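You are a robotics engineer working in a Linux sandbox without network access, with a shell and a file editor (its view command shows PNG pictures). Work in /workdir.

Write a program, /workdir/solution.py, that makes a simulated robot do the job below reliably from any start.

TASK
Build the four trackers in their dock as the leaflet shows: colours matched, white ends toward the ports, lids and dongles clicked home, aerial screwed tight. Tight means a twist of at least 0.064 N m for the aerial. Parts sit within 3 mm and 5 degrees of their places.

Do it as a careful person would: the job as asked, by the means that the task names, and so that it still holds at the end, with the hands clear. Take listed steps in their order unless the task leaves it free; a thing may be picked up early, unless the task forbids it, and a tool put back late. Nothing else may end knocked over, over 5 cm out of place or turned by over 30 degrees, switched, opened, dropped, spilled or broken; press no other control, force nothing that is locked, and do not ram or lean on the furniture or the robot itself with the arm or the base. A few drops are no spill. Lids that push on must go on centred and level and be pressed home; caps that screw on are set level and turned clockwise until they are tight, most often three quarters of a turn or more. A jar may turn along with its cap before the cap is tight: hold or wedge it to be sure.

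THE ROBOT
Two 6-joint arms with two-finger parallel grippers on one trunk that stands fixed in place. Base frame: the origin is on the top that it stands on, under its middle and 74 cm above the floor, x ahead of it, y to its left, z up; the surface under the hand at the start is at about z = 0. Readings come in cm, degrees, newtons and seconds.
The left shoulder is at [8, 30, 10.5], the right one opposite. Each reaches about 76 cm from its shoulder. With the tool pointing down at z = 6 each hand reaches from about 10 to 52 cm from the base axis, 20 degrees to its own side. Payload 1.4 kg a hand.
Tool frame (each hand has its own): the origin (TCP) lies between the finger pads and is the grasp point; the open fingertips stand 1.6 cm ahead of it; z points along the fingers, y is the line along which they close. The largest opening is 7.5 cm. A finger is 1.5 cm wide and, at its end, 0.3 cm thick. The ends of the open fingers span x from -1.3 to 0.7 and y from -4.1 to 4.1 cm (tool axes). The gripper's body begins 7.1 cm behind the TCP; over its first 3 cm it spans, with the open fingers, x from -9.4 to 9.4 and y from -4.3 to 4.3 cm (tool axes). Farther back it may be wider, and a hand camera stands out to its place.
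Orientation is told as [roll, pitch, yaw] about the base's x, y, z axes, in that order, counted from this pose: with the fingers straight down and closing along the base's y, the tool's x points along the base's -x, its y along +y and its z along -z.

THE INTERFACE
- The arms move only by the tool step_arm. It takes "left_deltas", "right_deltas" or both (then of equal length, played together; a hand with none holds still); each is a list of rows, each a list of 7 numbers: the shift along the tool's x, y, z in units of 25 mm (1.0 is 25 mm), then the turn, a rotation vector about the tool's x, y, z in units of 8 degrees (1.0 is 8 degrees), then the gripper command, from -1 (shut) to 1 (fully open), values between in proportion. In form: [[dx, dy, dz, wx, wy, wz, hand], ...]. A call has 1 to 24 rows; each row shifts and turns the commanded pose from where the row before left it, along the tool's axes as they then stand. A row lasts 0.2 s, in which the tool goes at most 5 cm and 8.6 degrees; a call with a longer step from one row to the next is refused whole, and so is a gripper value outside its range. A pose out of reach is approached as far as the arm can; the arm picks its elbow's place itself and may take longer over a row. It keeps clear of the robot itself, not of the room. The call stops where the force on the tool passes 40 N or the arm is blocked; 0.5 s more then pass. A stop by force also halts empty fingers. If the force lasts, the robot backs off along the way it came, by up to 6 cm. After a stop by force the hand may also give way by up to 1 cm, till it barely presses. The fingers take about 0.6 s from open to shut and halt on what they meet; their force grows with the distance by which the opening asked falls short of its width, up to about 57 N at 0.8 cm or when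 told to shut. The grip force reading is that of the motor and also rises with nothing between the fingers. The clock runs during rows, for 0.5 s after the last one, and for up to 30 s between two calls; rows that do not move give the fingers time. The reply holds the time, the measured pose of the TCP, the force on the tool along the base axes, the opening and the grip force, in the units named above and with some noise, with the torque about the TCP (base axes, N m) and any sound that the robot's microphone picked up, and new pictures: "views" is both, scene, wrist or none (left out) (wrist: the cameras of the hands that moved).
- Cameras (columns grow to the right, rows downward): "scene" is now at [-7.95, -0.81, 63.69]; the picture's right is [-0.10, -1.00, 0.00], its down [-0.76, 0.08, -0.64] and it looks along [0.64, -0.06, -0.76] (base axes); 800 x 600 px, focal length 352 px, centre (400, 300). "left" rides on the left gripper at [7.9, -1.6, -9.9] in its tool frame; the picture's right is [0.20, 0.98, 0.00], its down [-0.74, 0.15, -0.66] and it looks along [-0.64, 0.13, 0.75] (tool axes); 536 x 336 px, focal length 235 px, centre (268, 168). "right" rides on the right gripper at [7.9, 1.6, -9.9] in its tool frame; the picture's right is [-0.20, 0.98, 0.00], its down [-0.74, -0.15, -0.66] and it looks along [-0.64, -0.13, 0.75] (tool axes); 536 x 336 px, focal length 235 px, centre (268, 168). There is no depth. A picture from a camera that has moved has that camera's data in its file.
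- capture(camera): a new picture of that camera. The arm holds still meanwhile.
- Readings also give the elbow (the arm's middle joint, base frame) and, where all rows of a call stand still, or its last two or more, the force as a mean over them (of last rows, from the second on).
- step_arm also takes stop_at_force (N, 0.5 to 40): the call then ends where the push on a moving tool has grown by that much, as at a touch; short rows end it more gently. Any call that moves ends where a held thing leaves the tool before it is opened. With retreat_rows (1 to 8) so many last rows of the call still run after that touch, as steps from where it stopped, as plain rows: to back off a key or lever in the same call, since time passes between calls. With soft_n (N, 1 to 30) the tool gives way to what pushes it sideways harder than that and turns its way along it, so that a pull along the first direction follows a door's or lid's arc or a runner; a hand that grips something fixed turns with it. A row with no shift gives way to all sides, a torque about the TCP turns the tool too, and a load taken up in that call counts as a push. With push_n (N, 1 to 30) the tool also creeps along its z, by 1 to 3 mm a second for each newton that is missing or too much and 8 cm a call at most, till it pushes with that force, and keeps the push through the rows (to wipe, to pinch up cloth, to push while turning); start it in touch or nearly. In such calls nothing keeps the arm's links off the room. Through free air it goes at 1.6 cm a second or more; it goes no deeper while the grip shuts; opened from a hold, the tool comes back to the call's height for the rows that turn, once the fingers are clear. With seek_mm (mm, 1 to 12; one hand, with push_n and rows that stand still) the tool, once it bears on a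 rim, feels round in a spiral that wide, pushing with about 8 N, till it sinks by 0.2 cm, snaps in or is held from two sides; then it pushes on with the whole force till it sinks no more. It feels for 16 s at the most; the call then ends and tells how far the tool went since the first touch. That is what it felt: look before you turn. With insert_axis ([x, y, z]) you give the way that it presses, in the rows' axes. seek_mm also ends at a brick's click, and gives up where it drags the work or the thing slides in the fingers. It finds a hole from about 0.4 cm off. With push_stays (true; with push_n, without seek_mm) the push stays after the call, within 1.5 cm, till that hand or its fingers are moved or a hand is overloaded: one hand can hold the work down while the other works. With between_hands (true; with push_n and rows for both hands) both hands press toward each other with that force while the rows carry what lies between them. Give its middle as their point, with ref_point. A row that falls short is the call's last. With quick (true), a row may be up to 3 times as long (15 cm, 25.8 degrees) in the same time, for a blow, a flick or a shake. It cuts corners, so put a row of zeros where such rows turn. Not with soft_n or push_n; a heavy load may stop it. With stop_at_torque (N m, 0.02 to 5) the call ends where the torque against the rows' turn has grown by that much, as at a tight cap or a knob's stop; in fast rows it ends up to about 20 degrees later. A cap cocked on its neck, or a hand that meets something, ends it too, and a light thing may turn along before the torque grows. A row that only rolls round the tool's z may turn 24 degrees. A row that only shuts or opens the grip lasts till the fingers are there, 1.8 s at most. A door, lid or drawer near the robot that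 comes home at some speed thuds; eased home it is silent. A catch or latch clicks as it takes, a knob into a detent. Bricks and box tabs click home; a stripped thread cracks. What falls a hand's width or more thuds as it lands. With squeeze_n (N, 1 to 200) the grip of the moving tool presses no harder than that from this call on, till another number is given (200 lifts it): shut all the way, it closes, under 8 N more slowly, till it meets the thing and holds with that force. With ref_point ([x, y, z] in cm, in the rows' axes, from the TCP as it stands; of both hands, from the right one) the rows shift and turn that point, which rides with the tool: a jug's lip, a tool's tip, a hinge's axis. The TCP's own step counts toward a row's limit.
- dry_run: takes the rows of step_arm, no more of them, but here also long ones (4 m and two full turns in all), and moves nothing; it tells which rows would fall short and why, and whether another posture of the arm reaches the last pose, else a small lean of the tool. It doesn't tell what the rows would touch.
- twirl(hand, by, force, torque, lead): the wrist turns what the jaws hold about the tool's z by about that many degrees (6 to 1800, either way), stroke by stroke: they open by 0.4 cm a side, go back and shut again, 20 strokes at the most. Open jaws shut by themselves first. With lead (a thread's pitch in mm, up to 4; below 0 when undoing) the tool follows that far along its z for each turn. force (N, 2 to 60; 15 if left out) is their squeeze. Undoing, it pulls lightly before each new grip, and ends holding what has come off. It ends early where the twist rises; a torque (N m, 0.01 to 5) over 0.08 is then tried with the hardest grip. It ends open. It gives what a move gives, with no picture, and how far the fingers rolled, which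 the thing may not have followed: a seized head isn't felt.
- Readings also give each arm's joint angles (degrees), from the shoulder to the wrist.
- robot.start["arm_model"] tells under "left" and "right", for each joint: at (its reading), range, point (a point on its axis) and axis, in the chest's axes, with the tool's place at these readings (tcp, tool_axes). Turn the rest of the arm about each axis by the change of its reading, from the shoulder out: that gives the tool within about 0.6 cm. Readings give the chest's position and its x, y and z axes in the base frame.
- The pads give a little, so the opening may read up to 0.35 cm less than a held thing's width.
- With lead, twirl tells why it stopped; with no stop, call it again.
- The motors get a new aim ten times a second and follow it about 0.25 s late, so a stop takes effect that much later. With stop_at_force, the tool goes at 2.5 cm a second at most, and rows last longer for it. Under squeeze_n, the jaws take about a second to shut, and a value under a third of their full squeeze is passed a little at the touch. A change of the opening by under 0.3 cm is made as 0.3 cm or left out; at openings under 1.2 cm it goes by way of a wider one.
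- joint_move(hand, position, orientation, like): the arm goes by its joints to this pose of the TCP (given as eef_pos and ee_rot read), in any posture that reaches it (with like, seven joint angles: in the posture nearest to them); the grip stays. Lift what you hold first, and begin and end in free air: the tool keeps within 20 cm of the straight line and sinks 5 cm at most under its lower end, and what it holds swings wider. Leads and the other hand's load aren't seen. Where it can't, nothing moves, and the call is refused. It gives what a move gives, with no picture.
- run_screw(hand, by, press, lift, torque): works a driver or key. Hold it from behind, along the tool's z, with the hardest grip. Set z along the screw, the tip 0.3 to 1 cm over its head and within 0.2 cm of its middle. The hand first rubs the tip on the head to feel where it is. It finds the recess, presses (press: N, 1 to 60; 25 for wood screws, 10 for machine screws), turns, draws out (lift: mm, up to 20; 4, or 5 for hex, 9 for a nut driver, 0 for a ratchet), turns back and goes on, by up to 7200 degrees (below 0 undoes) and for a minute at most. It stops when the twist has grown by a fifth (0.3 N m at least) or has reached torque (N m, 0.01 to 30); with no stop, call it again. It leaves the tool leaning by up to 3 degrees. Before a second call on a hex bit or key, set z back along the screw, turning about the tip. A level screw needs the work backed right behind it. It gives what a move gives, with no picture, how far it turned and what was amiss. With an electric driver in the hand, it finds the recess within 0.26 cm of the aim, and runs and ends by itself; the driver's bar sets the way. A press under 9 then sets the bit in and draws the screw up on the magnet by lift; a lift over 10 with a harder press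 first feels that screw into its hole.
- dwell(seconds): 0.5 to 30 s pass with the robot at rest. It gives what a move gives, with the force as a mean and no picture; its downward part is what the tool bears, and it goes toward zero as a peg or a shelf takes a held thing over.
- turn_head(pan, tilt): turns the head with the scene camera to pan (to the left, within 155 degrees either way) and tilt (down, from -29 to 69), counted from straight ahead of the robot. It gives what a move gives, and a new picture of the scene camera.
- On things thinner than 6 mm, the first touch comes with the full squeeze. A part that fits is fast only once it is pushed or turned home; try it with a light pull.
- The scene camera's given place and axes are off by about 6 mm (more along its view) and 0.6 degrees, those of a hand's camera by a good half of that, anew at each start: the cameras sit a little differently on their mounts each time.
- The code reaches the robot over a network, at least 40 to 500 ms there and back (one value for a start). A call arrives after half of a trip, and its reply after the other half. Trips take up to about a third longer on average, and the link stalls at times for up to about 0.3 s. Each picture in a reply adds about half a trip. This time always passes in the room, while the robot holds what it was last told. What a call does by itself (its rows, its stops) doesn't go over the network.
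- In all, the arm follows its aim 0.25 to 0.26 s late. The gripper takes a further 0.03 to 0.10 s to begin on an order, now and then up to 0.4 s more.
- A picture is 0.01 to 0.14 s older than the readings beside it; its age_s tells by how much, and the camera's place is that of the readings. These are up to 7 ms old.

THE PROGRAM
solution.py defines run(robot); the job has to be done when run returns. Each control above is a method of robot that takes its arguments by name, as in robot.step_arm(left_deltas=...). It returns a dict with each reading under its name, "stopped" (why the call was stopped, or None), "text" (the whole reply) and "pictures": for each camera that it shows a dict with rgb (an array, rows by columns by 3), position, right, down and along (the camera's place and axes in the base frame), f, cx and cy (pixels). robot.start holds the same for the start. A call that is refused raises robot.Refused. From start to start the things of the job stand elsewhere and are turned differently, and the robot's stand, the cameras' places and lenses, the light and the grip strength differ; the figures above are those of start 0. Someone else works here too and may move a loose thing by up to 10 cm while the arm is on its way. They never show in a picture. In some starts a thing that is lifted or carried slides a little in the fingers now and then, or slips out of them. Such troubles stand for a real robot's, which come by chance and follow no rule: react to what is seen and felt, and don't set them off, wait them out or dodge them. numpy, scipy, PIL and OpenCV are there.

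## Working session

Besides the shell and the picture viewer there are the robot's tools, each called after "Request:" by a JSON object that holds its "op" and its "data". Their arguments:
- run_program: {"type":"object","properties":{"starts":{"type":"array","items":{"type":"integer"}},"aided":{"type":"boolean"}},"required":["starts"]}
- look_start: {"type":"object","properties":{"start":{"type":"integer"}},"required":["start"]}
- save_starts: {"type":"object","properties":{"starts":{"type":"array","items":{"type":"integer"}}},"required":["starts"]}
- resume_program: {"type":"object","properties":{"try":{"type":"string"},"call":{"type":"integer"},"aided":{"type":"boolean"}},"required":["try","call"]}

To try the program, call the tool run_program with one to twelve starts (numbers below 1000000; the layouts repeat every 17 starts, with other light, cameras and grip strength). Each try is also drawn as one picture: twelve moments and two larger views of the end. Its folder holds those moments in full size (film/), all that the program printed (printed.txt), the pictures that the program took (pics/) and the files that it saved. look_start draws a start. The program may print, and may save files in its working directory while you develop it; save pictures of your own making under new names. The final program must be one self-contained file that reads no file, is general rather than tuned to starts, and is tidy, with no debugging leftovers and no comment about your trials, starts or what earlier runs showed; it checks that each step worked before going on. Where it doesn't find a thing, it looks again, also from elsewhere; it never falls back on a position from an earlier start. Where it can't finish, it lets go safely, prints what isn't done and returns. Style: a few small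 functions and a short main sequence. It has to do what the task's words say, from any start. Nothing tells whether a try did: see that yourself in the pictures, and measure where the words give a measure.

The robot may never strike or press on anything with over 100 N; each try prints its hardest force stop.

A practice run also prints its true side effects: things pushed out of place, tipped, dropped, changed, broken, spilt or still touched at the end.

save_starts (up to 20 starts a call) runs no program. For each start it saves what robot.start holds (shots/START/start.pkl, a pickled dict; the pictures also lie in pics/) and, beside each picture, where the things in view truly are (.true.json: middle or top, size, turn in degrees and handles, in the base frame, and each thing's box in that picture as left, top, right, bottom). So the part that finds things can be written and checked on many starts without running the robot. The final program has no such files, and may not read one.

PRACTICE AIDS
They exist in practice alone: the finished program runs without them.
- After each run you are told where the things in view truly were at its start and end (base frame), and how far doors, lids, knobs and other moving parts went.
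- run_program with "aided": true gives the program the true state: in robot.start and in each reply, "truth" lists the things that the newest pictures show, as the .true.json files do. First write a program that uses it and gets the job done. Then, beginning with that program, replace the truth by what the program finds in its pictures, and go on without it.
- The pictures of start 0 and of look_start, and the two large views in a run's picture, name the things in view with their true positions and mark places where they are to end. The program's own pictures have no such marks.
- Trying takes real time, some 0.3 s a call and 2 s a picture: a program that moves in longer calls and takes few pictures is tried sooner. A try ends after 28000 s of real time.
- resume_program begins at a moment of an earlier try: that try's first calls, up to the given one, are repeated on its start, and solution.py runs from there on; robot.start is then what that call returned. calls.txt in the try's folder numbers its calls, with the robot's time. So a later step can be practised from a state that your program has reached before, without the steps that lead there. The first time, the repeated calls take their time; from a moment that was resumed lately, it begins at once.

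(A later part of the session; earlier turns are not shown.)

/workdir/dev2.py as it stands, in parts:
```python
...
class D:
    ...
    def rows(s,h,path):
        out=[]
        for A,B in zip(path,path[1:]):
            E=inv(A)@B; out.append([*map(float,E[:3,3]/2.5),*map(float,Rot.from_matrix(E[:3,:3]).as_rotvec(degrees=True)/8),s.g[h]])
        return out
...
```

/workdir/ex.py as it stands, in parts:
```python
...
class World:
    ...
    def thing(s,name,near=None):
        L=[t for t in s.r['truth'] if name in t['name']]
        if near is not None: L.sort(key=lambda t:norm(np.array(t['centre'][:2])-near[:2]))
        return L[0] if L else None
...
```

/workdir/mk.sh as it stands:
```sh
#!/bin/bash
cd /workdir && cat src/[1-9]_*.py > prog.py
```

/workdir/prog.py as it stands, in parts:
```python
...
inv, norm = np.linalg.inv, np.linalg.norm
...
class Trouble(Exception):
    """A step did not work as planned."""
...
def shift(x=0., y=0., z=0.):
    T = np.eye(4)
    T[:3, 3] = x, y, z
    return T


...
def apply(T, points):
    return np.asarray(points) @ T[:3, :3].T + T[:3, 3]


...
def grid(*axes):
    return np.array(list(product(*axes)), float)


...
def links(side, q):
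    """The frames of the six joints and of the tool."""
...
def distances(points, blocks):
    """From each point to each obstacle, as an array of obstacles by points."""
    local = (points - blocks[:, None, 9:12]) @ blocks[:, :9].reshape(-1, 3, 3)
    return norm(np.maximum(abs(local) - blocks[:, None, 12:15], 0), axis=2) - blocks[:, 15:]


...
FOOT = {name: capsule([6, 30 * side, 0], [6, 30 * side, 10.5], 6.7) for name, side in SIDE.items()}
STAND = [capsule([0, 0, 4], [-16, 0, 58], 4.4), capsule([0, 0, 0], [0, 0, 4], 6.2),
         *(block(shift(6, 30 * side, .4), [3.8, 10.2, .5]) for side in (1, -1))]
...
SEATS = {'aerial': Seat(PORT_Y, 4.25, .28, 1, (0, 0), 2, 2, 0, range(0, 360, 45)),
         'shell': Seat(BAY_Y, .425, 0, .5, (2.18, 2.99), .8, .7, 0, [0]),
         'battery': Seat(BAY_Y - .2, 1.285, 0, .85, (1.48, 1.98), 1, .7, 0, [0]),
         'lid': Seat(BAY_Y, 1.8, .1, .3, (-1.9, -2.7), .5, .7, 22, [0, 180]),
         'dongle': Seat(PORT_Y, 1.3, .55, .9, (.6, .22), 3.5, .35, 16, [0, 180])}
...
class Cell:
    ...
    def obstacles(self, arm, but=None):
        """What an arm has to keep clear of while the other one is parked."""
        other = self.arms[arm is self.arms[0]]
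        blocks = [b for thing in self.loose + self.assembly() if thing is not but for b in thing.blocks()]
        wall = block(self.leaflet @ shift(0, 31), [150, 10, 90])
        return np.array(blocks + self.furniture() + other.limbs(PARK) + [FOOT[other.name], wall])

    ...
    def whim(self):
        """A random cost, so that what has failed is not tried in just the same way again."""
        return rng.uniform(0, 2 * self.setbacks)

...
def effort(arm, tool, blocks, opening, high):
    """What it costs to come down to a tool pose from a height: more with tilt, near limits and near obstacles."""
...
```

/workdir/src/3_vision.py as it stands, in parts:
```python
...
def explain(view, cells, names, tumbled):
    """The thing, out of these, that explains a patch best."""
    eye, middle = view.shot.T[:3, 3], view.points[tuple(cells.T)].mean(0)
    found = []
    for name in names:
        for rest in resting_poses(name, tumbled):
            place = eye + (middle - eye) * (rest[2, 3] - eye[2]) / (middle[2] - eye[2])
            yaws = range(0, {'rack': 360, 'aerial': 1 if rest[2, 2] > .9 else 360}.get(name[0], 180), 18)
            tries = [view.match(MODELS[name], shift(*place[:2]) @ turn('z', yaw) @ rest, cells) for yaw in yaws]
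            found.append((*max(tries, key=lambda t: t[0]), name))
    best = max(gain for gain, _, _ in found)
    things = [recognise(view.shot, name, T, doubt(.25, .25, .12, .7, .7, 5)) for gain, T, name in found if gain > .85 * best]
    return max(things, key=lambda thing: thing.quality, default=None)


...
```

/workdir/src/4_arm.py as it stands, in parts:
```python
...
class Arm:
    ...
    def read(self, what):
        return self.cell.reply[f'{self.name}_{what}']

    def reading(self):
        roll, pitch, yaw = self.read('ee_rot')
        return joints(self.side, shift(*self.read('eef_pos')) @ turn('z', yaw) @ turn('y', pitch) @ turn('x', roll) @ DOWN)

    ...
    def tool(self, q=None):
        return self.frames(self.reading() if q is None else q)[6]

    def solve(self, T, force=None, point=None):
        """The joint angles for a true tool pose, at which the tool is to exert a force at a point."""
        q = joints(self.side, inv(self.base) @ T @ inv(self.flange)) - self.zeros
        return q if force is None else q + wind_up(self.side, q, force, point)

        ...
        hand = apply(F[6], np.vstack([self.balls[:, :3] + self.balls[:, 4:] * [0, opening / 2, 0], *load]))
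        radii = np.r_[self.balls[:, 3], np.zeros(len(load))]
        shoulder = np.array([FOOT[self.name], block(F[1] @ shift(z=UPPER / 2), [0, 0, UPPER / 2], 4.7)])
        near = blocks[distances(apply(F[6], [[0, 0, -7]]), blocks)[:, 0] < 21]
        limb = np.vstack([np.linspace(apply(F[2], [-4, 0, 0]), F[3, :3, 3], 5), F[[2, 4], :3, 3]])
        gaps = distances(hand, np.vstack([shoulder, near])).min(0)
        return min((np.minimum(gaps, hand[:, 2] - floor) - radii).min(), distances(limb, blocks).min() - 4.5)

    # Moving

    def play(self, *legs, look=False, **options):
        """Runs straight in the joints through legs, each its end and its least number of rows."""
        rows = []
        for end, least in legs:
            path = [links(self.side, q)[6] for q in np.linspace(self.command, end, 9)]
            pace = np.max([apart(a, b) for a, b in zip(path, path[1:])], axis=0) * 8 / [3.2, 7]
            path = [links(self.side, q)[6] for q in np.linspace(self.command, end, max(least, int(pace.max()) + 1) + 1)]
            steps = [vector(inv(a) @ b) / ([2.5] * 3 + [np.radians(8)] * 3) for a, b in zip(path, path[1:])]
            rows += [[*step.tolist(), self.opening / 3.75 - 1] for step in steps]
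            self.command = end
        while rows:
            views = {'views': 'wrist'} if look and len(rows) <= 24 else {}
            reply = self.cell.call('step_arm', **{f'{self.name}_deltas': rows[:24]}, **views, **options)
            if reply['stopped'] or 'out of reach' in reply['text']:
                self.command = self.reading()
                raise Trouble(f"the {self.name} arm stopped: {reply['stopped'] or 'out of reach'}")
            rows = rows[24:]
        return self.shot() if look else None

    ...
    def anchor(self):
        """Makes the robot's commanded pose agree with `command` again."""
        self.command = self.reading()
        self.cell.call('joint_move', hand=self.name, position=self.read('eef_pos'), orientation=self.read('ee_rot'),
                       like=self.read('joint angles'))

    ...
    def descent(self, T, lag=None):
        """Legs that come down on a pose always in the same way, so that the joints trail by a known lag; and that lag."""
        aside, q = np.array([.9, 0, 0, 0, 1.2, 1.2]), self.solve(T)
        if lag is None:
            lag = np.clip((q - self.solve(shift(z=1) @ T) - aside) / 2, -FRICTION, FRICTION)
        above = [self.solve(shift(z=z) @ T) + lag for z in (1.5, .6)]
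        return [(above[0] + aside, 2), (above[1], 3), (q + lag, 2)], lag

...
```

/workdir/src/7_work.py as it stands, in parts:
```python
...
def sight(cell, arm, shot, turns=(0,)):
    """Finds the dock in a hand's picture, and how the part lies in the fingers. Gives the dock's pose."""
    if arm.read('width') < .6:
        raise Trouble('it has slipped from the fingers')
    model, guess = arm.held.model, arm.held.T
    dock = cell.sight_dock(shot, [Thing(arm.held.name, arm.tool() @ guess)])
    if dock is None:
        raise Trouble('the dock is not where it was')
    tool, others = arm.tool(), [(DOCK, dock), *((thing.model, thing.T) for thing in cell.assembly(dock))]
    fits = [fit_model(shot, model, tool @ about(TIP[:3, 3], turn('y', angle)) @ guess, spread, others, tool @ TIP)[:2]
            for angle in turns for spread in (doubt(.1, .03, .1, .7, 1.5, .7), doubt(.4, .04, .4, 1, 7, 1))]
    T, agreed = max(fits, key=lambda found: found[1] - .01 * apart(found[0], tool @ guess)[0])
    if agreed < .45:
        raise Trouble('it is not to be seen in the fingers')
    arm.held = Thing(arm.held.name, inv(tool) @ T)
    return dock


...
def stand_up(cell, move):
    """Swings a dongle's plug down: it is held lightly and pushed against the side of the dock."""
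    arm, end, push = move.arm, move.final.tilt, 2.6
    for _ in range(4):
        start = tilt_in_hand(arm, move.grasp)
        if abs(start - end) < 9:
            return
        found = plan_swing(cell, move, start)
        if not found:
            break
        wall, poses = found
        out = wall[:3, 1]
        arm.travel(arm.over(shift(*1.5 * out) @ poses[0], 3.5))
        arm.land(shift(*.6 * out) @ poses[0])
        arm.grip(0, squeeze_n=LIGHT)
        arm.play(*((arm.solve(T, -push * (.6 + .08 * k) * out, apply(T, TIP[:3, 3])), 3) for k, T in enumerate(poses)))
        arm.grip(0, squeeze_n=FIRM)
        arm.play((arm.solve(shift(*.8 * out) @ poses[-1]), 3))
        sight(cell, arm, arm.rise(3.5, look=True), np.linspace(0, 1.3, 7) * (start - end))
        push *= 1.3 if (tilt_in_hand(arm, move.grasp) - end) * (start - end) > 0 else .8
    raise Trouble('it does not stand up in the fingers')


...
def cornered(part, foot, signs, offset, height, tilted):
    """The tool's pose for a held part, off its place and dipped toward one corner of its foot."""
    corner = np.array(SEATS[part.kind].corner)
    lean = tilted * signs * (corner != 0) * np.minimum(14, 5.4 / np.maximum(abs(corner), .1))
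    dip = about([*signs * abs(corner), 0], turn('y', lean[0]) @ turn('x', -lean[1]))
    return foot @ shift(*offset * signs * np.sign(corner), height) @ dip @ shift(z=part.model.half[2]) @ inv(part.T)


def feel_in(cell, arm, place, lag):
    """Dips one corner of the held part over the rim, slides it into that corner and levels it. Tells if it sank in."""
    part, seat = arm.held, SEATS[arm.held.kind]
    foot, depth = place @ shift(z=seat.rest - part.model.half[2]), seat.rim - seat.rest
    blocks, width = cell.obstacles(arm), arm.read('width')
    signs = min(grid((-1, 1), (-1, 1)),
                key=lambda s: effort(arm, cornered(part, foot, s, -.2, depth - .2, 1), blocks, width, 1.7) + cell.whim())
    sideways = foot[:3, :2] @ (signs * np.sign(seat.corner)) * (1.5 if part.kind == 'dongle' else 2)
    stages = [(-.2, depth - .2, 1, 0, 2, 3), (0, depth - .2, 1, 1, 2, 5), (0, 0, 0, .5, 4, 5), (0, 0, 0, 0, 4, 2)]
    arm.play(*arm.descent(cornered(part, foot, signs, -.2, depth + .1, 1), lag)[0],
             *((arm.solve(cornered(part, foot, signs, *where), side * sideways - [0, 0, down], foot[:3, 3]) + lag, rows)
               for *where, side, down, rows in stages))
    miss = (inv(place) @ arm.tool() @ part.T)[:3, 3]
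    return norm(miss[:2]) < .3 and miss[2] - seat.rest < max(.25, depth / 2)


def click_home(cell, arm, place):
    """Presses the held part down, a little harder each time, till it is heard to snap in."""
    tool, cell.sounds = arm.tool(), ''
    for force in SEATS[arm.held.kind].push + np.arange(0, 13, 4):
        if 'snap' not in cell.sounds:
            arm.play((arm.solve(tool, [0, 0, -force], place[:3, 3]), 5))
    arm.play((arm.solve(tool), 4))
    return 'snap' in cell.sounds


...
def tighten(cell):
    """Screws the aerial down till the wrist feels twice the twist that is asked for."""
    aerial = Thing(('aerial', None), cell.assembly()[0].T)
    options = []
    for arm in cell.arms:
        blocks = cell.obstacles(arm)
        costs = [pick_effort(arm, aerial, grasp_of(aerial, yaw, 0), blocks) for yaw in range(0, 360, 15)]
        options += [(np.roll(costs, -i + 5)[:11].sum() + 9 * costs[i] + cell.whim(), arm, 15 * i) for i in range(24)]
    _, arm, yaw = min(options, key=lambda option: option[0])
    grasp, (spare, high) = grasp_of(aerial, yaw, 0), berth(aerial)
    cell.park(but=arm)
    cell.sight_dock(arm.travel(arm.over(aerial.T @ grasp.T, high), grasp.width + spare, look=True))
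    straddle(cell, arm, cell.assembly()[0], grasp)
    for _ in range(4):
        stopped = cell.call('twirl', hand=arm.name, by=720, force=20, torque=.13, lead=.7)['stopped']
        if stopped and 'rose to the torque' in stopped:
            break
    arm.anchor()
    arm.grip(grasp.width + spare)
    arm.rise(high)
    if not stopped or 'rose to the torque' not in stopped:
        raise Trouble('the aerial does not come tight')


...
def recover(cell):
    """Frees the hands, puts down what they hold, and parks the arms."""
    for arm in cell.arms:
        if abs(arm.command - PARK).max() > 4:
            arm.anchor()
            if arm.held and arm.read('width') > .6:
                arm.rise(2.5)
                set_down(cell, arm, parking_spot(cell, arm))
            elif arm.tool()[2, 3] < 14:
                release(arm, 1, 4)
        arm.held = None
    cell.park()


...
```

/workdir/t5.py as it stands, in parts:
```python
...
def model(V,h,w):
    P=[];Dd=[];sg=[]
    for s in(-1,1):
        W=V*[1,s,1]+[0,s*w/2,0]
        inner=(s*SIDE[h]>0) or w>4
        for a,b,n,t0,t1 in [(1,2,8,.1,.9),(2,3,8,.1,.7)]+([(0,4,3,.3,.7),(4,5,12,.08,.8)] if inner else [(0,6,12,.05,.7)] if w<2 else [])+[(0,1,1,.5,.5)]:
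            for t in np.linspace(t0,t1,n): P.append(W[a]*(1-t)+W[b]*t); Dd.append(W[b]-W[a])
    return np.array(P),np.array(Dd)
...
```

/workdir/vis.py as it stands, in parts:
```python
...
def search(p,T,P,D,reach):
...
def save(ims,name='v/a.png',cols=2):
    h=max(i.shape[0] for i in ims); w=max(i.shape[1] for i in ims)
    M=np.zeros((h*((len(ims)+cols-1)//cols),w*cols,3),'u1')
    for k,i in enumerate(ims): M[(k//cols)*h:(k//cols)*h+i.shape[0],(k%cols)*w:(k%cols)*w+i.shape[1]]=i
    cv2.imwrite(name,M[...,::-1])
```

```bash
cd /workdir; python3 - <<'E'
p='src/7_work.py'; s=open(p).read()
old=s[s.index("def feel_in("):s.index("def click_home")]
new='''def feel_in(cell, arm, place, lag):
    """Dips one corner of the held part over the rim, slides it into that corner and levels it. Tells if it sank in."""
    part, seat = arm.held, SEATS[arm.held.kind]
    foot, depth = place @ shift(z=seat.rest - part.model.half[2]), seat.rim - seat.rest
    blocks, width, options = cell.obstacles(arm), arm.read('width'), []
    stages = [(-.2, depth - .2, 1, 0, 2, 3), (0, depth - .2, 1, 1, 2, 5), (0, 0, 0, .5, 4, 5), (0, 0, 0, 0, 4, 2)]
    for signs in grid((-1, 1), (-1, 1)):
        sideways = foot[:3, :2] @ (signs * np.sign(seat.corner)) * (1.5 if part.kind == 'dongle' else 2)
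        legs = [(arm.solve(cornered(part, foot, signs, *where), side * sideways - [0, 0, down], foot[:3, 3]) + lag, rows)
                for *where, side, down, rows in stages]
        start = cornered(part, foot, signs, -.2, depth + .1, 1)
        cost = effort(arm, shift(z=-.3) @ start, blocks, width, 1.7) + 20 * max(0, 1 - arm.self_clearance(legs[1][0]))
        options.append((cost + cell.whim(), arm.descent(start, lag)[0] + legs))
    arm.play(*min(options, key=lambda option: option[0])[1], lenient=True)
    miss = (inv(place) @ arm.tool() @ part.T)[:3, 3]
    return norm(miss[:2]) < .3 and miss[2] - seat.rest < max(.25, depth / 2)


'''
s=s.replace(old,new)
s=s.replace("arm.play((arm.solve(tool, [0, 0, -force], place[:3, 3]), 5))","arm.play((arm.solve(tool, [0, 0, -force], place[:3, 3]), 5), lenient=True)")
s=s.replace("if agreed < .45:\n        raise Trouble('it is not to be seen","if agreed < .35:\n        raise Trouble('it is not to be seen")
s=s.replace("3) for k, T in enumerate(poses)))","3) for k, T in enumerate(poses)),\n                 lenient=True)")
open(p,'w').write(s)
p='src/4_arm.py'; s=open(p).read()
s=s.replace('''    def play(self, *legs, look=False, **options):
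        """Runs straight in the joints through legs, each its end and its least number of rows."""''','''    def play(self, *legs, look=False, lenient=False, **options):
        """Runs straight in the joints through legs, each its end and its least number of rows.

        With `lenient` the move may end early, as when the arm only presses on something.
        """''')
s=s.replace('''                self.command = self.reading()
                raise Trouble(''','''                self.anchor()
                if lenient:
                    return None
                raise Trouble(''')
s=s.replace('''    # Moving
''','''    def self_clearance(self, q):
        """The gap between the hand and the robot's stand, as the robot reckons it for a command."""
        hand = apply(links(self.side, q)[6], self.balls[:, :3] + self.balls[:, 4:] * [0, self.opening / 2, 0])
        return (distances(hand, np.array([*STAND[:2], *FOOT.values()])) - self.balls[:, 3]).min()

    # Moving
''')
open(p,'w').write(s)
p='src/3_vision.py'; s=open(p).read()
s=s.replace("return max(things, key=lambda thing: thing.quality, default=None)","return max(things, key=lambda thing: thing.quality + .15 * (thing.T[2, 2] > .9), default=None)")
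open(p,'w').write(s)
p='src/7_work.py'; s=open(p).read()
s=s.replace("            arm.anchor()\n            if arm.held and","            if arm.held and")
open(p,'w').write(s)
E
./mk.sh
```

```text
(no output)
```

Request:
{"op": "run_program", "data": {"starts": [1,2], "aided": true}}

```text
start 1: the program ran to its end; ended at 1619 s after 630 calls; force stops 0; side effects: none; picture: runs/031_start1/film.png
truly, at the start (base frame, cm): charging dock middle [22.2, -8.9, 1.8], turned 170.0 degrees; red tracker shell middle [54.4, 41.6, 1.0], turned -157.0 degrees; battery middle [34.2, 36.0, 0.8], turned -62.0 degrees; yellow tracker shell middle [19.8, 27.1, 1.0], turned -114.0 degrees; battery middle [20.9, 18.6, 0.8], turned -157.0 degrees; green tracker shell middle [12.2, 6.7, 1.0], turned 64.0 degrees; battery middle [26.2, 11.5, 0.8], turned 133.0 degrees; blue tracker shell middle [35.7, 5.6, 1.0], turned -55.0 degrees; battery middle [33.9, 27.1, 0.8], turned -3.0 degrees; tracker lid middle [44.8, -6.9, 0.7], turned 114.0 degrees; red dongle middle [45.7, -22.6, 0.6], turned 63.0 degrees; tracker lid middle [22.7, -29.9, 0.7], turned 110.0 degrees; yellow dongle middle [49.7, -34.8, 0.6], turned -80.0 degrees; tracker lid middle [43.4, -15.4, 0.7], turned -45.0 degrees; green dongle middle [47.4, -29.6, 0.6], turned -100.0 degrees; tracker lid middle [60.2, -29.1, 0.7], turned 122.0 degrees
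truly, at the end (base frame, cm): charging dock middle [22.2, -8.9, 1.8], turned 170.0 degrees; red tracker shell middle [33.0, -8.6, 3.0], turned 170.0 degrees; battery middle [19.2, -6.1, 3.8], turned 170.0 degrees; yellow tracker shell middle [26.1, -7.4, 3.0], turned 170.0 degrees; battery middle [26.1, -7.2, 3.8], turned 170.0 degrees; green tracker shell middle [19.1, -6.2, 3.0], turned 170.0 degrees; battery middle [33.0, -8.5, 3.8], turned 170.0 degrees; blue tracker shell middle [12.3, -4.9, 3.0], turned 170.0 degrees; tracker lid middle [12.3, -4.9, 4.3], turned 170.0 degrees; red dongle middle [27.0, 2.9, 2.2], turned -58.0 degrees; yellow dongle middle [25.0, -13.9, 3.8], turned -10.0 degrees; tracker lid middle [19.1, -6.2, 4.3], turned 170.0 degrees; green dongle middle [18.0, -12.7, 3.8], turned -10.0 degrees; blue dongle middle [11.1, -11.5, 3.8], turned -10.0 degrees; aerial middle [21.5, -13.3, 6.9], turned -83.0 degrees; dongle holder middle [35.0, -41.0, 0.9], turned -75.0 degrees
240 Trying again: it does not go in.
385 Trying again: it does not go in.
497 Trying again: it is not under the hand.
508 Trying again: it is not under the hand.
538 Trying again: it is not to be seen in the fingers.
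574 Trying again: it is not to be seen in the fingers.
592 Trying again: it is never where it was seen.
623 Stopped, because it is not to be seen in the fingers. Not done: red dongle
calls 630 fitted 16 real 1014s

start 2: the program ran to its end; ended at 1477 s after 465 calls; force stops 0; side effects: none; picture: runs/031_start2/film.png
truly, at the start (base frame, cm): charging dock middle [37.2, 30.4, 1.8], turned -93.0 degrees; red tracker shell middle [19.9, 33.7, 1.0], turned 80.0 degrees; battery middle [26.4, 44.8, 0.8], turned -172.0 degrees; yellow tracker shell middle [21.8, 68.1, 1.0], turned 107.0 degrees; battery middle [31.5, 53.3, 0.8], turned 86.0 degrees; green tracker shell middle [38.2, 52.1, 1.0], turned 4.0 degrees; battery middle [22.8, 57.6, 0.8], turned 124.0 degrees; blue tracker shell middle [19.4, 44.7, 1.0], turned 156.0 degrees; battery middle [56.0, 43.9, 0.8], turned -121.0 degrees; tracker lid middle [48.8, -21.8, 0.7], turned 78.0 degrees; red dongle middle [36.1, -6.8, 0.6], turned -50.0 degrees; tracker lid middle [31.8, 0.6, 0.7], turned -76.0 degrees; yellow dongle middle [6.2, 7.0, 0.6], turned 37.0 degrees; tracker lid middle [31.8, 9.3, 0.7], turned -152.0 degrees; green dongle middle [13.3, -3.3, 0.6], turned 101.0 degrees; tracker lid middle [40.0, 2.8, 0.7], turned 91.0 degrees
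truly, at the end (base frame, cm): charging dock middle [37.2, 30.4, 1.8], turned -93.0 degrees; red tracker shell middle [35.5, 41.0, 3.0], turned -92.0 degrees; yellow tracker shell middle [35.1, 34.1, 3.0], turned -93.0 degrees; green tracker shell middle [34.9, 27.1, 3.0], turned -92.0 degrees; blue tracker shell middle [34.5, 20.1, 3.0], turned -92.0 degrees; tracker lid middle [35.5, 41.0, 4.3], turned -92.0 degrees; red dongle middle [36.1, -6.8, 0.6], turned -50.0 degrees; tracker lid middle [34.5, 20.1, 4.3], turned -92.0 degrees; yellow dongle middle [6.2, 7.0, 0.6], turned 37.0 degrees; tracker lid middle [34.9, 27.1, 4.3], turned 88.0 degrees; green dongle middle [13.3, -3.3, 0.6], turned 101.0 degrees; tracker lid middle [35.1, 34.1, 4.3], turned 88.0 degrees; aerial middle [41.6, 30.2, 6.9], turned 127.0 degrees; dongle holder middle [28.1, -23.7, 0.9], turned -100.0 degrees; leaflet middle [60.7, 16.6, 13.3], turned -89.0 degrees
91 Trying again: it does not go in.
129 Trying again: it does not go in.
386 Trying again: it is never where it was seen.
401 Trying again: it is never where it was seen.
416 Trying again: it is never where it was seen.
431 Trying again: it is never where it was seen.
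446 Trying again: it is never where it was seen.
461 Stopped, because it is never where it was seen. Not done: green dongle, yellow dongle, blue dongle, red dongle
calls 465 fitted 13 real 891s
```

```bash
cd /workdir; cat > sm.py <<'E'
"""summary of runs: sm.py run [pattern]"""
import sys,glob,re
pat=sys.argv[2] if len(sys.argv)>2 else r'!!|INSPECT|feel_in False|click|> (?!twirl)|tilt in hand|ASIDE|explore|END|not seen'
for d in sorted(glob.glob(f'/workdir/runs/{sys.argv[1]}*')):
    print('##',d.split('/')[-1]); last=''
    for l in open(d+'/o.txt'):
        if re.search(pat,l):
            m=re.search(r'!! \w+ (.*)',l)
            if m and m[1]==last: continue
            last=m[1] if m else ''
            print(re.sub(' +',' ',l.strip())[:200])
E
python3 sm.py 031
```

```text
## 031_start1
38 150 feel_in False mm [0.7, -1.4, 7.6] deg [-0.3, 0.2, -0.1]
43 163 feel_in False mm [2.1, -1.3, 7.7] deg [0.1, -0.1, 0.3]
51 180 INSPECT ('aerial', None) ok no truth
73 317 INSPECT ('shell', 'blue') ok TRUE off [-0.6, -0.2, 0.8] yaw 0 tilt 0
88 356 INSPECT ('shell', 'green') ok TRUE off [0.4, -0.2, 0.8] yaw 0 tilt 0
103 394 INSPECT ('shell', 'yellow') ok TRUE off [0.4, -0.4, 0.8] yaw 0 tilt 0
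123 439 INSPECT ('shell', 'red') ok TRUE off [-0.8, 0.3, 0.8] yaw 0 tilt 0
137 474 INSPECT ('battery', None) ok TRUE off [-0.2, -0.2, 0.1] yaw -1 tilt 0
152 513 INSPECT ('battery', None) ok TRUE off [-0.2, -0.3, 0.1] yaw 0 tilt 0
165 542 INSPECT ('battery', None) ok TRUE off [-1.3, -0.7, 0.1] yaw 0 tilt 0
178 575 INSPECT ('battery', None) ok TRUE off [-0.7, 1.3, 0.1] yaw 0 tilt 0
188 605 > step_arm None ["right hand out of reach, approached as far as the arm can: row 4 (row 4: the arm would meet the robot's body; short by 0.6 cm and 1.0 degrees)"] {'right': [-0.9, 1.3, 14.5]}
190 608 > step_arm None ["right hand out of reach, approached as far as the arm can: row 4 (row 4: the arm would meet the robot's body; short by 1.0 cm and 2.0 degrees)"] {'right': [0.7, -0.3, 13.4]}
192 610 > step_arm None ["right hand out of reach, approached as far as the arm can: row 3 (row 3: the arm would meet the robot's body; short by 0.4 cm and 1.0 degrees)"] {'right': [0.6, -0.1, 14.8]}
194 612 > step_arm None ["right hand out of reach, approached as far as the arm can: row 3 (row 3: the arm would meet the robot's body; short by 1.0 cm and 2.0 degrees)"] {'right': [-0.6, 1.2, 14.9]}
196 614 click False 8 mm [-1.3, -0.4, 0.5] deg [-0.1, 0.5, 0.3]
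202 629 > step_arm None ["right hand out of reach, approached as far as the arm can: row 4 (row 4: the arm would meet the robot's body; short by 0.4 cm and 1.0 degrees)"] {'right': [0.3, 0.7, 16.0]}
204 632 > step_arm None ["right hand out of reach, approached as far as the arm can: row 4 (row 4: the arm would meet the robot's body; short by 0.9 cm and 2.0 degrees)"] {'right': [0.0, 0.0, 16.4]}
206 634 > step_arm None ["right hand out of reach, approached as far as the arm can: row 4 (row 4: the arm would meet the robot's body; short by 1.2 cm and 2.0 degrees)"] {'right': [-0.1, -1.4, 16.2]}
208 636 > step_arm None ["right hand out of reach, approached as far as the arm can: row 3 (row 3: the arm would meet the robot's body; short by 0.8 cm and 2.0 degrees)"] {'right': [-0.1, 1.5, 15.2]}
210 638 click False 8 mm [-0.2, -0.6, 0.8] deg [-0.6, -0.6, 0.4]
216 653 > step_arm None ["right hand out of reach, approached as far as the arm can: row 4 (row 4: the arm would meet the robot's body; short by 0.6 cm and 1.0 degrees)"] {'right': [-0.4, -0.4, 15.0]}
218 656 > step_arm None ["right hand out of reach, approached as far as the arm can: row 4 (row 4: the arm would meet the robot's body; short by 1.1 cm and 2.0 degrees)"] {'right': [0.3, 0.3, 15.1]}
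220 658 > step_arm None ["right hand out of reach, approached as far as the arm can: row 3 (row 3: the arm would meet the robot's body; short by 0.5 cm and 1.0 degrees)"] {'right': [-0.2, 0.6, 14.0]}
222 660 > step_arm None ["right hand out of reach, approached as far as the arm can: row 3 (row 3: the arm would meet the robot's body; short by 1.0 cm and 2.0 degrees)"] {'right': [0.0, 1.1, 14.1]}
224 662 click False 8 mm [-0.7, 0.1, 0.5] deg [-0.3, 0.7, 0.4]
230 678 > step_arm None ["right hand out of reach, approached as far as the arm can: row 4 (row 4: the arm would meet the robot's body; short by 0.6 cm and 1.0 degrees)"] {'right': [0.9, 0.4, 15.5]}
232 680 > step_arm None ["right hand out of reach, approached as far as the arm can: row 4 (row 4: the arm would meet the robot's body; short by 1.0 cm and 2.0 degrees)"] {'right': [-0.2, 0.6, 15.2]}
234 682 > step_arm None ["right hand out of reach, approached as far as the arm can: row 3 (row 3: the arm would meet the robot's body; short by 0.6 cm and 1.0 degrees)"] {'right': [0.5, 0.4, 16.5]}
236 684 > step_arm None ["right hand out of reach, approached as far as the arm can: row 3 (row 3: the arm would meet the robot's body; short by 0.9 cm and 2.0 degrees)"] {'right': [-0.2, -0.2, 15.2]}
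238 687 click False 8 mm [1.1, -0.4, 1.0] deg [-0.7, 0.1, 0.5]
240 689 !! install it does not go in
263 758 > step_arm None ['heard: snap'] {'right': [-0.3, -0.3, 19.0]}
264 760 click True 1 mm [-0.6, -0.9, -1.1] deg [0.1, 0.0, 0.2]
267 764 INSPECT ('lid', None) ok TRUE off [-0.6, -0.2, -0.0] yaw 0 tilt 0
279 798 > step_arm None ['heard: snap'] {'right': [0.7, 1.8, 20.4]}
280 800 click True 1 mm [-0.6, -0.7, -0.6] deg [-0.2, 0.4, -0.0]
283 804 INSPECT ('lid', None) ok TRUE off [-0.8, 0.6, -0.0] yaw -180 tilt 0
295 833 > step_arm None ['heard: snap'] {'right': [0.6, 2.5, 20.8]}
296 835 click True 1 mm [0.3, -1.2, -0.2] deg [0.2, 0.3, -0.2]
299 838 INSPECT ('lid', None) ok TRUE off [-0.8, 0.5, -0.0] yaw 0 tilt 0
315 875 > step_arm None ['heard: snap'] {'right': [1.2, 1.7, 21.2]}
316 876 click True 1 mm [-0.1, 1.7, -0.2] deg [-0.6, 0.1, -0.1]
319 880 INSPECT ('lid', None) ok TRUE off [-0.8, 0.3, -0.0] yaw 0 tilt 0
324 893 tilt in hand -78
334 910 tilt in hand 11
334 910 tilt in hand 11
342 927 tilt in hand 10
342 927 tilt in hand 10
349 941 tilt in hand -6
349 941 tilt in hand -6
358 965 click False 4 mm [1.1, 4.5, -2.4] deg [0.9, -0.9, -0.3]
368 987 click False 4 mm [-2.2, 1.7, -3.5] deg [0.4, 0.0, -0.0]
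378 1009 click False 4 mm [-1.2, 0.9, -3.0] deg [0.3, 0.1, 0.3]
383 1022 feel_in False mm [-1.6, -3.1, -2.1] deg [-0.3, -0.2, 0.3]
385 1025 !! install it does not go in
402 1073 tilt in hand 66
412 1091 tilt in hand 2
412 1091 tilt in hand 2
419 1105 tilt in hand -1
419 1105 tilt in hand -1
425 1124 > step_arm None ['heard: snap'] {'right': [0.3, -0.2, 13.0]}
426 1126 click True 2 mm [-0.2, 0.3, -3.4] deg [-0.1, 0.2, 0.2]
429 1130 INSPECT ('dongle', 'blue') ok TRUE off [-0.2, 0.9, -0.0] yaw 0 tilt 1
434 1143 tilt in hand 66
441 1158 tilt in hand 10
441 1158 tilt in hand 10
448 1172 tilt in hand 1
448 1172 tilt in hand 1
454 1192 > step_arm None ['heard: snap'] {'right': [0.4, 0.0, 14.5]}
455 1194 click True 2 mm [-1.1, 0.1, -2.6] deg [-0.2, 0.0, 0.2]
458 1197 INSPECT ('dongle', 'green') ok TRUE off [-0.2, 0.7, -0.0] yaw 0 tilt 1
464 1211 tilt in hand 66
471 1226 tilt in hand 17
471 1226 tilt in hand 17
478 1240 tilt in hand 11
478 1240 tilt in hand 11
485 1254 tilt in hand -1
485 1254 tilt in hand -1
491 1272 > step_arm None ['heard: snap'] {'right': [1.6, 1.7, 15.2]}
492 1273 click True 2 mm [-0.8, 1.3, -3.2] deg [-0.5, 0.4, 0.6]
495 1277 INSPECT ('dongle', 'yellow') ok TRUE off [-1.3, 0.4, -0.0] yaw 0 tilt 3
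497 1285 !! straddle it is not under the hand
523 1357 tilt in hand -90
535 1377 tilt in hand 13
535 1377 tilt in hand 13
538 1386 !! sight it is not to be seen in the fingers [np.float64(0.29), 0.0] im132
538 1386 !! install it is not to be seen in the fingers
555 1437 tilt in hand 66
562 1451 tilt in hand 58
562 1451 tilt in hand 58
574 1470 !! sight it is not to be seen in the fingers [np.float64(0.0), np.float64(0.25), np.float64(0.0), np.float64(0.29), np.float64(0.0), np.float64(0.0), np.float64(0.0), np.float64(0.25), np.flo
574 1470 !! install it is not to be seen in the fingers
592 1521 !! install it is never where it was seen
608 1564 tilt in hand -90
615 1580 tilt in hand 6
615 1580 tilt in hand 6
619 1596 feel_in False mm [4.5, 3.5, 2.1] deg [0.0, -1.4, -0.1]
623 1604 !! sight it is not to be seen in the fingers [0.0, 0.0] im143
623 1604 !! install it is not to be seen in the fingers
630 1619 END real 1014s
## 031_start2
31 129 plan 1.1s right ('aerial', None) [ 27.5 -26.4 4.8] q0.91 yaw 45 tilt 0 0 cost 0.7 ASIDE [27. 3.]
55 200 INSPECT ('aerial', None) ok TRUE off [-0.3, 0.0, 4.5] yaw -9 tilt 0
74 376 feel_in False mm [0.0, -0.7, 10.0] deg [0.6, 1.0, 0.4]
79 390 feel_in False mm [-0.6, -2.1, 9.8] deg [0.7, 0.3, -0.2]
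84 404 feel_in False mm [0.1, 1.8, 9.3] deg [1.6, 0.9, -0.2]
89 419 feel_in False mm [-1.9, -0.8, 9.4] deg [1.1, 0.7, -0.3]
91 421 !! install it does not go in
112 502 feel_in False mm [0.3, 3.6, 10.4] deg [1.5, 0.7, 0.3]
117 517 feel_in False mm [-0.9, 2.1, 10.0] deg [1.5, 0.3, 0.0]
122 531 feel_in False mm [-3.7, -2.0, 8.3] deg [0.5, 0.7, -0.2]
127 545 feel_in False mm [0.1, 1.5, 9.3] deg [1.5, 0.7, -0.1]
129 548 !! install it does not go in
157 633 INSPECT ('shell', 'green') ok TRUE off [-0.8, -0.2, 0.8] yaw 0 tilt 0
171 672 INSPECT ('shell', 'yellow') ok TRUE off [0.1, 0.1, 0.8] yaw 0 tilt 0
171 672 plan 3.1s left ('shell', 'blue') [19.6 42.3 2.2] q0.87 yaw 0 tilt 90 90 cost 23.3 ASIDE [22. 3.]
188 722 INSPECT ('shell', 'blue') ok TRUE off [-0.8, 1.4, 0.8] yaw 0 tilt 0
202 760 INSPECT ('shell', 'red') ok TRUE off [-0.9, -1.6, 0.8] yaw 1 tilt 0
216 801 INSPECT ('battery', None) ok TRUE off [0.3, 0.8, 0.1] yaw 0 tilt 0
231 835 INSPECT ('battery', None) ok TRUE off [-0.7, -0.9, 0.1] yaw 0 tilt 0
244 868 INSPECT ('battery', None) ok TRUE off [-0.6, 0.4, 0.1] yaw 1 tilt 0
261 904 INSPECT ('battery', None) ok TRUE off [0.1, -0.5, 0.1] yaw 0 tilt 0
280 946 click False 4 mm [-0.5, 2.4, 2.0] deg [0.1, 0.2, 0.5]
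286 962 > step_arm None ['heard: snap'] {'left': [-1.9, -0.3, 22.0]}
287 964 click True 1 mm [0.2, 0.6, -0.7] deg [0.1, -0.4, 0.4]
290 968 INSPECT ('lid', None) ok TRUE off [-0.8, 0.8, -0.0] yaw -179 tilt 0
309 1011 click False 4 mm [0.9, -2.0, 2.9] deg [-0.7, 0.0, 0.4]
315 1027 > step_arm None ['heard: snap'] {'left': [0.0, -0.4, 23.6]}
316 1029 click True 1 mm [0.7, 0.8, -0.6] deg [0.3, -0.2, 0.6]
319 1032 INSPECT ('lid', None) ok TRUE off [-0.9, -0.9, -0.0] yaw 1 tilt 0
338 1073 click False 4 mm [0.8, -2.1, 1.4] deg [0.1, 0.6, 0.5]
344 1089 > step_arm None ['heard: snap'] {'left': [-2.3, -1.3, 21.4]}
345 1091 click True 1 mm [0.7, 0.7, -0.5] deg [0.7, -0.2, 0.7]
348 1095 INSPECT ('lid', None) ok TRUE off [-0.7, 0.4, -0.0] yaw -179 tilt 0
348 1095 plan 0.7s right ('lid', None) [ 48.8 -22.4 0.6] q0.96 yaw 180 tilt 0 0 cost 0.3 ASIDE [27. 0.]
376 1165 > step_arm None ['heard: snap'] {'left': [2.7, -0.8, 23.2]}
377 1167 click True 1 mm [-0.4, -1.3, 0.3] deg [0.6, -1.0, 0.9]
380 1171 INSPECT ('lid', None) ok TRUE off [0.0, -0.5, -0.0] yaw 1 tilt 0
386 1193 !! install it is never where it was seen
465 1477 END real 891s
```

```bash
cd /workdir; grep -v "dock resid" runs/031_start2/o.txt | awk '$1>=60 && $1<=190' | cut -c1-200 | awk '$1<95 || $1>128'; grep -v "dock resid" runs/031_start2/o.txt | awk '$1>=380 && $1<=402' | cut -c1-200
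```

```text
  60   290  > twirl None ['fingers rolled: 720.0', 'strokes: 6'] {}
  61   343  > twirl the twist at the wrist rose to the torque asked for ['fingers rolled: 379.0', 'strokes: 5', 'stopped: the twist at the wrist rose to the torque asked for'] {}
  64   347 === install ('shell', 'green') 3.5 real 162s
  64   347  plan 0.2s left ('shell', 'green') [39.1 52.   0.8] q0.69 yaw 90 tilt -8 -8 cost 0.6  [ 3.5 -2.2]
  66   352    straddle q0.78 mm [0.0, 0.3, 0.4] deg [0.2, -0.0, -0.0] im8
  68   356   straddle moved mm [0.0, 0.3, 0.4] deg [0.2, -0.0, -0.0] true-est [-4.4, 1.4, 0.0] yaw 4/3 tilt 0 landed mm [0.7, 0.5, 0.3] deg [0.4, -0.2, 0.0]
  70   359  took w 4.33 of 4.36 41.3
  71   364  sight 0.97 mm [-0.2, 0.0, -0.1] deg [0.6, -0.1, -0.1] true-est in dock [-0.4, 0.7, 1.0] im9
  72   367  sight 0.81 mm [0.1, -0.3, 0.2] deg [-0.2, 0.0, 0.3] true-est in dock [-0.5, 0.0, 0.9] im10
  73   370  sight 0.82 mm [-0.0, 0.1, -0.1] deg [0.1, 0.1, -0.1] true-est in dock [-0.6, -0.3, 0.9] im11
  74   376  feel_in False mm [0.0, -0.7, 10.0] deg [0.6, 1.0, 0.4]
  76   378  sight 0.9 mm [-0.1, 0.3, -0.3] deg [0.1, -0.1, -0.2] true-est in dock [0.1, -0.2, 1.4] im12
  77   381  sight 0.83 mm [0.1, -0.3, 0.3] deg [-0.1, 0.1, 0.3] true-est in dock [-0.1, -0.4, 1.2] im13
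  78   384  sight 0.81 mm [0.1, -0.2, 0.2] deg [-0.1, 0.1, 0.1] true-est in dock [-0.2, 0.2, 1.0] im14
  79   390  feel_in False mm [-0.6, -2.1, 9.8] deg [0.7, 0.3, -0.2]
  81   393  sight 0.85 mm [-0.2, 0.6, -0.5] deg [0.3, -0.1, -0.4] true-est in dock [-0.5, -0.2, 1.4] im15
  82   396  sight 0.84 mm [0.1, -0.3, 0.3] deg [-0.2, 0.0, 0.2] true-est in dock [0.2, -0.1, 0.9] im16
  83   398  sight 0.78 mm [-0.1, 0.1, -0.1] deg [0.1, 0.0, -0.1] true-est in dock [-0.5, -0.4, 1.7] im17
  84   404  feel_in False mm [0.1, 1.8, 9.3] deg [1.6, 0.9, -0.2]
  86   407  sight 0.87 mm [-0.1, 0.3, -0.3] deg [0.1, -0.0, -0.1] true-est in dock [-0.4, -0.5, 2.0] im18
  87   410  sight 0.8 mm [0.2, -0.6, 0.6] deg [-0.3, 0.1, 0.3] true-est in dock [-0.5, -0.3, 1.5] im19
  88   413  sight 0.77 mm [-0.0, 0.1, -0.1] deg [-0.0, -0.0, -0.1] true-est in dock [-0.5, -0.4, 1.2] im20
  89   419  feel_in False mm [-1.9, -0.8, 9.4] deg [1.1, 0.7, -0.3]
  91   421  sight 0.93 mm [-0.1, 0.3, -0.2] deg [0.1, -0.0, -0.0] true-est in dock [-0.2, -0.7, 1.3] im21
  91   421 !! install it does not go in
  91   421 PRINT Trying again: it does not go in.
  91   421 recover
  92   424  set down [22.   -3.    0.93]
 129   548  sight 0.85 mm [-0.1, 0.2, -0.2] deg [0.1, -0.1, -0.2] true-est in dock [-0.6, -0.1, 1.4] im35
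 129   548 !! install it does not go in
 129   548 PRINT Trying again: it does not go in.
 129   548 recover
 130   550  set down [24.5  -3.    0.93]
 141   580 survey 17 dock mm [3.0, 4.3, 0.0] deg [0.0, 0.0, -0.1] bshe:0.87 rshe:0.74 bat:0.97 lid:0.96 lid:0.96 bat:0.70 gshe:0.69 gdon:0.69 bat:0.66 lid:0.66 lid:0.65 ydon:0.60 rdon:0.79 yshe:0.75 r
 141   580 === install ('shell', 'green') 3.5 real 333s
 141   580  plan 0.2s left ('shell', 'green') [24.9 -2.9  0.8] q0.69 yaw 180 tilt -16 -16 cost 4.3  [ 3.5 -2.2]
 143   604    straddle q0.91 mm [-0.4, -0.2, 0.3] deg [0.0, -0.1, 0.0] im36
 148   610   straddle moved mm [-0.4, -0.2, 0.3] deg [0.0, -0.1, 0.0] true-est [-1.6, 4.6, 1.0] yaw 151/150 tilt 0 landed mm [-0.1, 0.3, -0.4] deg [-0.2, 0.5, -0.0]
 150   614  took w 5.90 of 5.98 43.2
 151   618  sight 0.96 mm [1.1, -0.1, 0.6] deg [0.1, -0.5, -0.1] true-est in dock [0.2, 0.2, 1.3] im37
 152   621  sight 0.81 mm [-0.9, 0.0, -0.7] deg [0.0, 0.2, -0.1] true-est in dock [1.1, -0.1, 2.0] im38
 153   624  sight 0.81 mm [-0.2, 0.0, -0.1] deg [0.1, 0.1, 0.1] true-est in dock [1.5, 0.8, 1.8] im39
 154   629  feel_in True mm [-0.6, -0.8, -1.9] deg [-0.1, -0.4, -0.0]
 157   633   inspect q0.75 mm [-0.4, -0.5, -0.7] deg [0.3, -0.1, 0.2] im40
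 157   633  INSPECT ('shell', 'green') ok TRUE off [-0.8, -0.2, 0.8] yaw 0 tilt 0
 157   633 === install ('shell', 'yellow') -3.5 real 359s
 157   633  plan 0.2s left ('shell', 'yellow') [22.5 67.9  0.9] q0.75 yaw 0 tilt -8 -8 cost 1.1  [-3.5 -2.2]
 159   642    straddle q0.75 mm [0.7, 1.5, 0.6] deg [-0.0, -0.3, 0.1] im41
 161   645   straddle moved mm [0.7, 1.5, 0.6] deg [-0.0, -0.3, 0.1] true-est [-4.3, -0.2, -3.0] yaw 107/106 tilt 0 landed mm [0.9, 1.9, 1.0] deg [0.2, -0.1, -0.3]
 163   648  took w 5.92 of 5.98 42.7
 165   656  sight 0.85 mm [-0.6, 0.2, 0.8] deg [0.0, -0.6, -0.2] true-est in dock [-0.6, -1.4, 1.0] im42
 166   659  sight 0.89 mm [-0.1, -0.0, 0.2] deg [-0.0, -0.0, -0.0] true-est in dock [-0.5, -0.2, 0.7] im43
 167   662  sight 0.87 mm [-0.1, -0.0, 0.1] deg [-0.1, -0.0, -0.0] true-est in dock [-0.3, -0.2, 0.8] im44
 168   668  feel_in True mm [0.8, 0.7, -0.1] deg [-0.1, 0.2, -0.1]
 171   672   inspect q0.73 mm [0.5, 0.5, -0.5] deg [0.0, -0.3, -0.1] im45
 171   672  INSPECT ('shell', 'yellow') ok TRUE off [0.1, 0.1, 0.8] yaw 0 tilt 0
 171   672 === install ('shell', 'blue') 10.5 real 383s
 171   672  plan 3.1s left ('shell', 'blue') [19.6 42.3  2.2] q0.87 yaw 0 tilt 90 90 cost 23.3 ASIDE [22.  3.]
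 173   684  plan 0.2s left ('shell', 'blue') [19.8 44.6  0.9] q0.73 yaw 0 tilt 0 0 cost 0.0  [10.5 -2.2]
 175   690    straddle q0.68 mm [-0.1, 0.2, -0.4] deg [-0.2, -0.1, -0.1] im46
 178   694   straddle moved mm [-0.1, 0.2, -0.4] deg [-0.2, -0.1, -0.1] true-est [-5.2, 0.8, 0.6] yaw 156/155 tilt 0 landed mm [-0.2, 0.9, 1.1] deg [-0.3, 0.1, -0.4]
 180   697  took w 5.92 of 5.98 43.1
 182   706  sight 0.87 mm [0.1, 0.1, 0.5] deg [-0.4, -0.2, 0.1] true-est in dock [-0.5, 0.2, 1.4] im47
 183   709  sight 0.79 mm [-0.0, -0.0, 0.1] deg [-0.2, -0.1, 0.0] true-est in dock [-0.6, 0.9, 1.1] im48
 184   712  sight 0.78 mm [-0.0, -0.0, 0.0] deg [-0.1, 0.0, -0.1] true-est in dock [-0.3, 0.7, 0.7] im49
 185   718  feel_in True mm [0.8, 0.3, -0.1] deg [-0.3, -1.0, -0.1]
 188   722   inspect q0.71 mm [-0.4, 0.6, -0.8] deg [-0.4, -0.4, -0.4] im50
 188   722  INSPECT ('shell', 'blue') ok TRUE off [-0.8, 1.4, 0.8] yaw 0 tilt 0
 188   722 === install ('shell', 'red') -10.5 real 413s
 188   722  plan 0.2s left ('shell', 'red') [20.3 33.7  0.9] q0.70 yaw 0 tilt 8 8 cost 0.7  [-10.5  -2.2]
 380  1171   inspect q0.88 mm [0.4, -0.2, -0.5] deg [0.2, -0.7, 0.6] im105
 380  1171  INSPECT ('lid', None) ok TRUE off [0.0, -0.5, -0.0] yaw 1 tilt 0
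 380  1171 === install ('dongle', 'green') 3.5 real 683s
 380  1171  plan 0.3s left ('dongle', 'green') [13.5 -3.5  0.5] q0.69 yaw 270 tilt -66 -8 cost 5.7  [3.5 4.4]
 381  1177  plan 0.4s left ('dongle', 'green') [14.3 -3.3  0.6] q0.61 yaw 90 tilt 78 -8 cost 6.2  [3.5 4.4]
 382  1180  plan 0.3s left ('dongle', 'green') [13.3 -3.5  0.5] q0.78 yaw 270 tilt -66 -8 cost 5.7  [3.5 4.4]
 383  1183  plan 0.3s left ('dongle', 'green') [14.3 -3.3  0.6] q0.63 yaw 90 tilt 78 -8 cost 6.2  [3.5 4.4]
 384  1186  plan 0.5s left ('dongle', 'green') [13.3 -3.6  0.5] q0.81 yaw 270 tilt -66 -8 cost 5.7  [3.5 4.4]
 385  1190  plan 0.3s left ('dongle', 'green') [14.4 -3.3  0.5] q0.63 yaw 90 tilt 78 -8 cost 6.2  [3.5 4.4]
 386  1193 !! install it is never where it was seen
 386  1193 PRINT Trying again: it is never where it was seen.
 386  1193 recover
 395  1216 survey 5 dock mm [2.8, 4.0, 0.0] deg [0.0, 0.0, -0.1] gdon:0.78 ydon:0.73 rdon:0.87 bdon:0.79 rac:0.72
 395  1216 === install ('dongle', 'green') 3.5 real 720s
 395  1216  plan 0.3s left ('dongle', 'green') [13.5 -3.5  0.5] q0.78 yaw 270 tilt -66 -8 cost 6.6  [3.5 4.4]
 396  1232  plan 0.3s left ('dongle', 'green') [14.2 -3.3  0.5] q0.58 yaw 90 tilt 78 -8 cost 6.7  [3.5 4.4]
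 397  1235  plan 0.3s left ('dongle', 'green') [13.4 -3.6  0.4] q0.83 yaw 270 tilt -66 -16 cost 6.9  [3.5 4.4]
 398  1238  plan 0.3s left ('dongle', 'green') [14.3 -3.3  0.5] q0.60 yaw 90 tilt 78 -8 cost 6.7  [3.5 4.4]
 399  1241  plan 0.3s left ('dongle', 'green') [13.3 -3.6  0.4] q0.76 yaw 270 tilt -66 -24 cost 7.3  [3.5 4.4]
 400  1244  plan 0.3s left ('dongle', 'green') [14.3 -3.3  0.5] q0.62 yaw 90 tilt 78 -8 cost 6.4  [3.5 4.4]
 401  1247 !! install it is never where it was seen
 401  1247 PRINT Trying again: it is never where it was seen.
 401  1247 recover
```

```bash
cd /workdir; python3 - <<'E'
import glob,cv2,os
from vis import save
d='runs/031_start2/'
fs=sorted(glob.glob(d+'pics/*left.png')); print(len(fs),[os.path.basename(f) for f in fs[-30:]])
ims=[cv2.resize(cv2.imread(d+'ov/%03d.jpg'%i),None,fx=.7,fy=.7,interpolation=cv2.INTER_AREA)[...,::-1] for i in (8,11,39,36)]
ims+=[cv2.resize(cv2.imread(f),None,fx=1.4,fy=1.4)[...,::-1] for f in fs[-2:]]
save(ims,'v/a.png',2)
E
```

```text
171 ['444_left.png', '447_left.png', '454_left.png', '455_left.png', '456_left.png', '457_left.png', '458_left.png', '459_left.png', '462_left.png', '469_left.png', '470_left.png', '471_left.png', '472_left.png', '473_left.png', '474_left.png', '477_left.png', '484_left.png', '485_left.png', '486_left.png', '487_left.png', '488_left.png', '489_left.png', '492_left.png', '499_left.png', '500_left.png', '501_left.png', '502_left.png', '503_left.png', '504_left.png', '507_left.png']
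```

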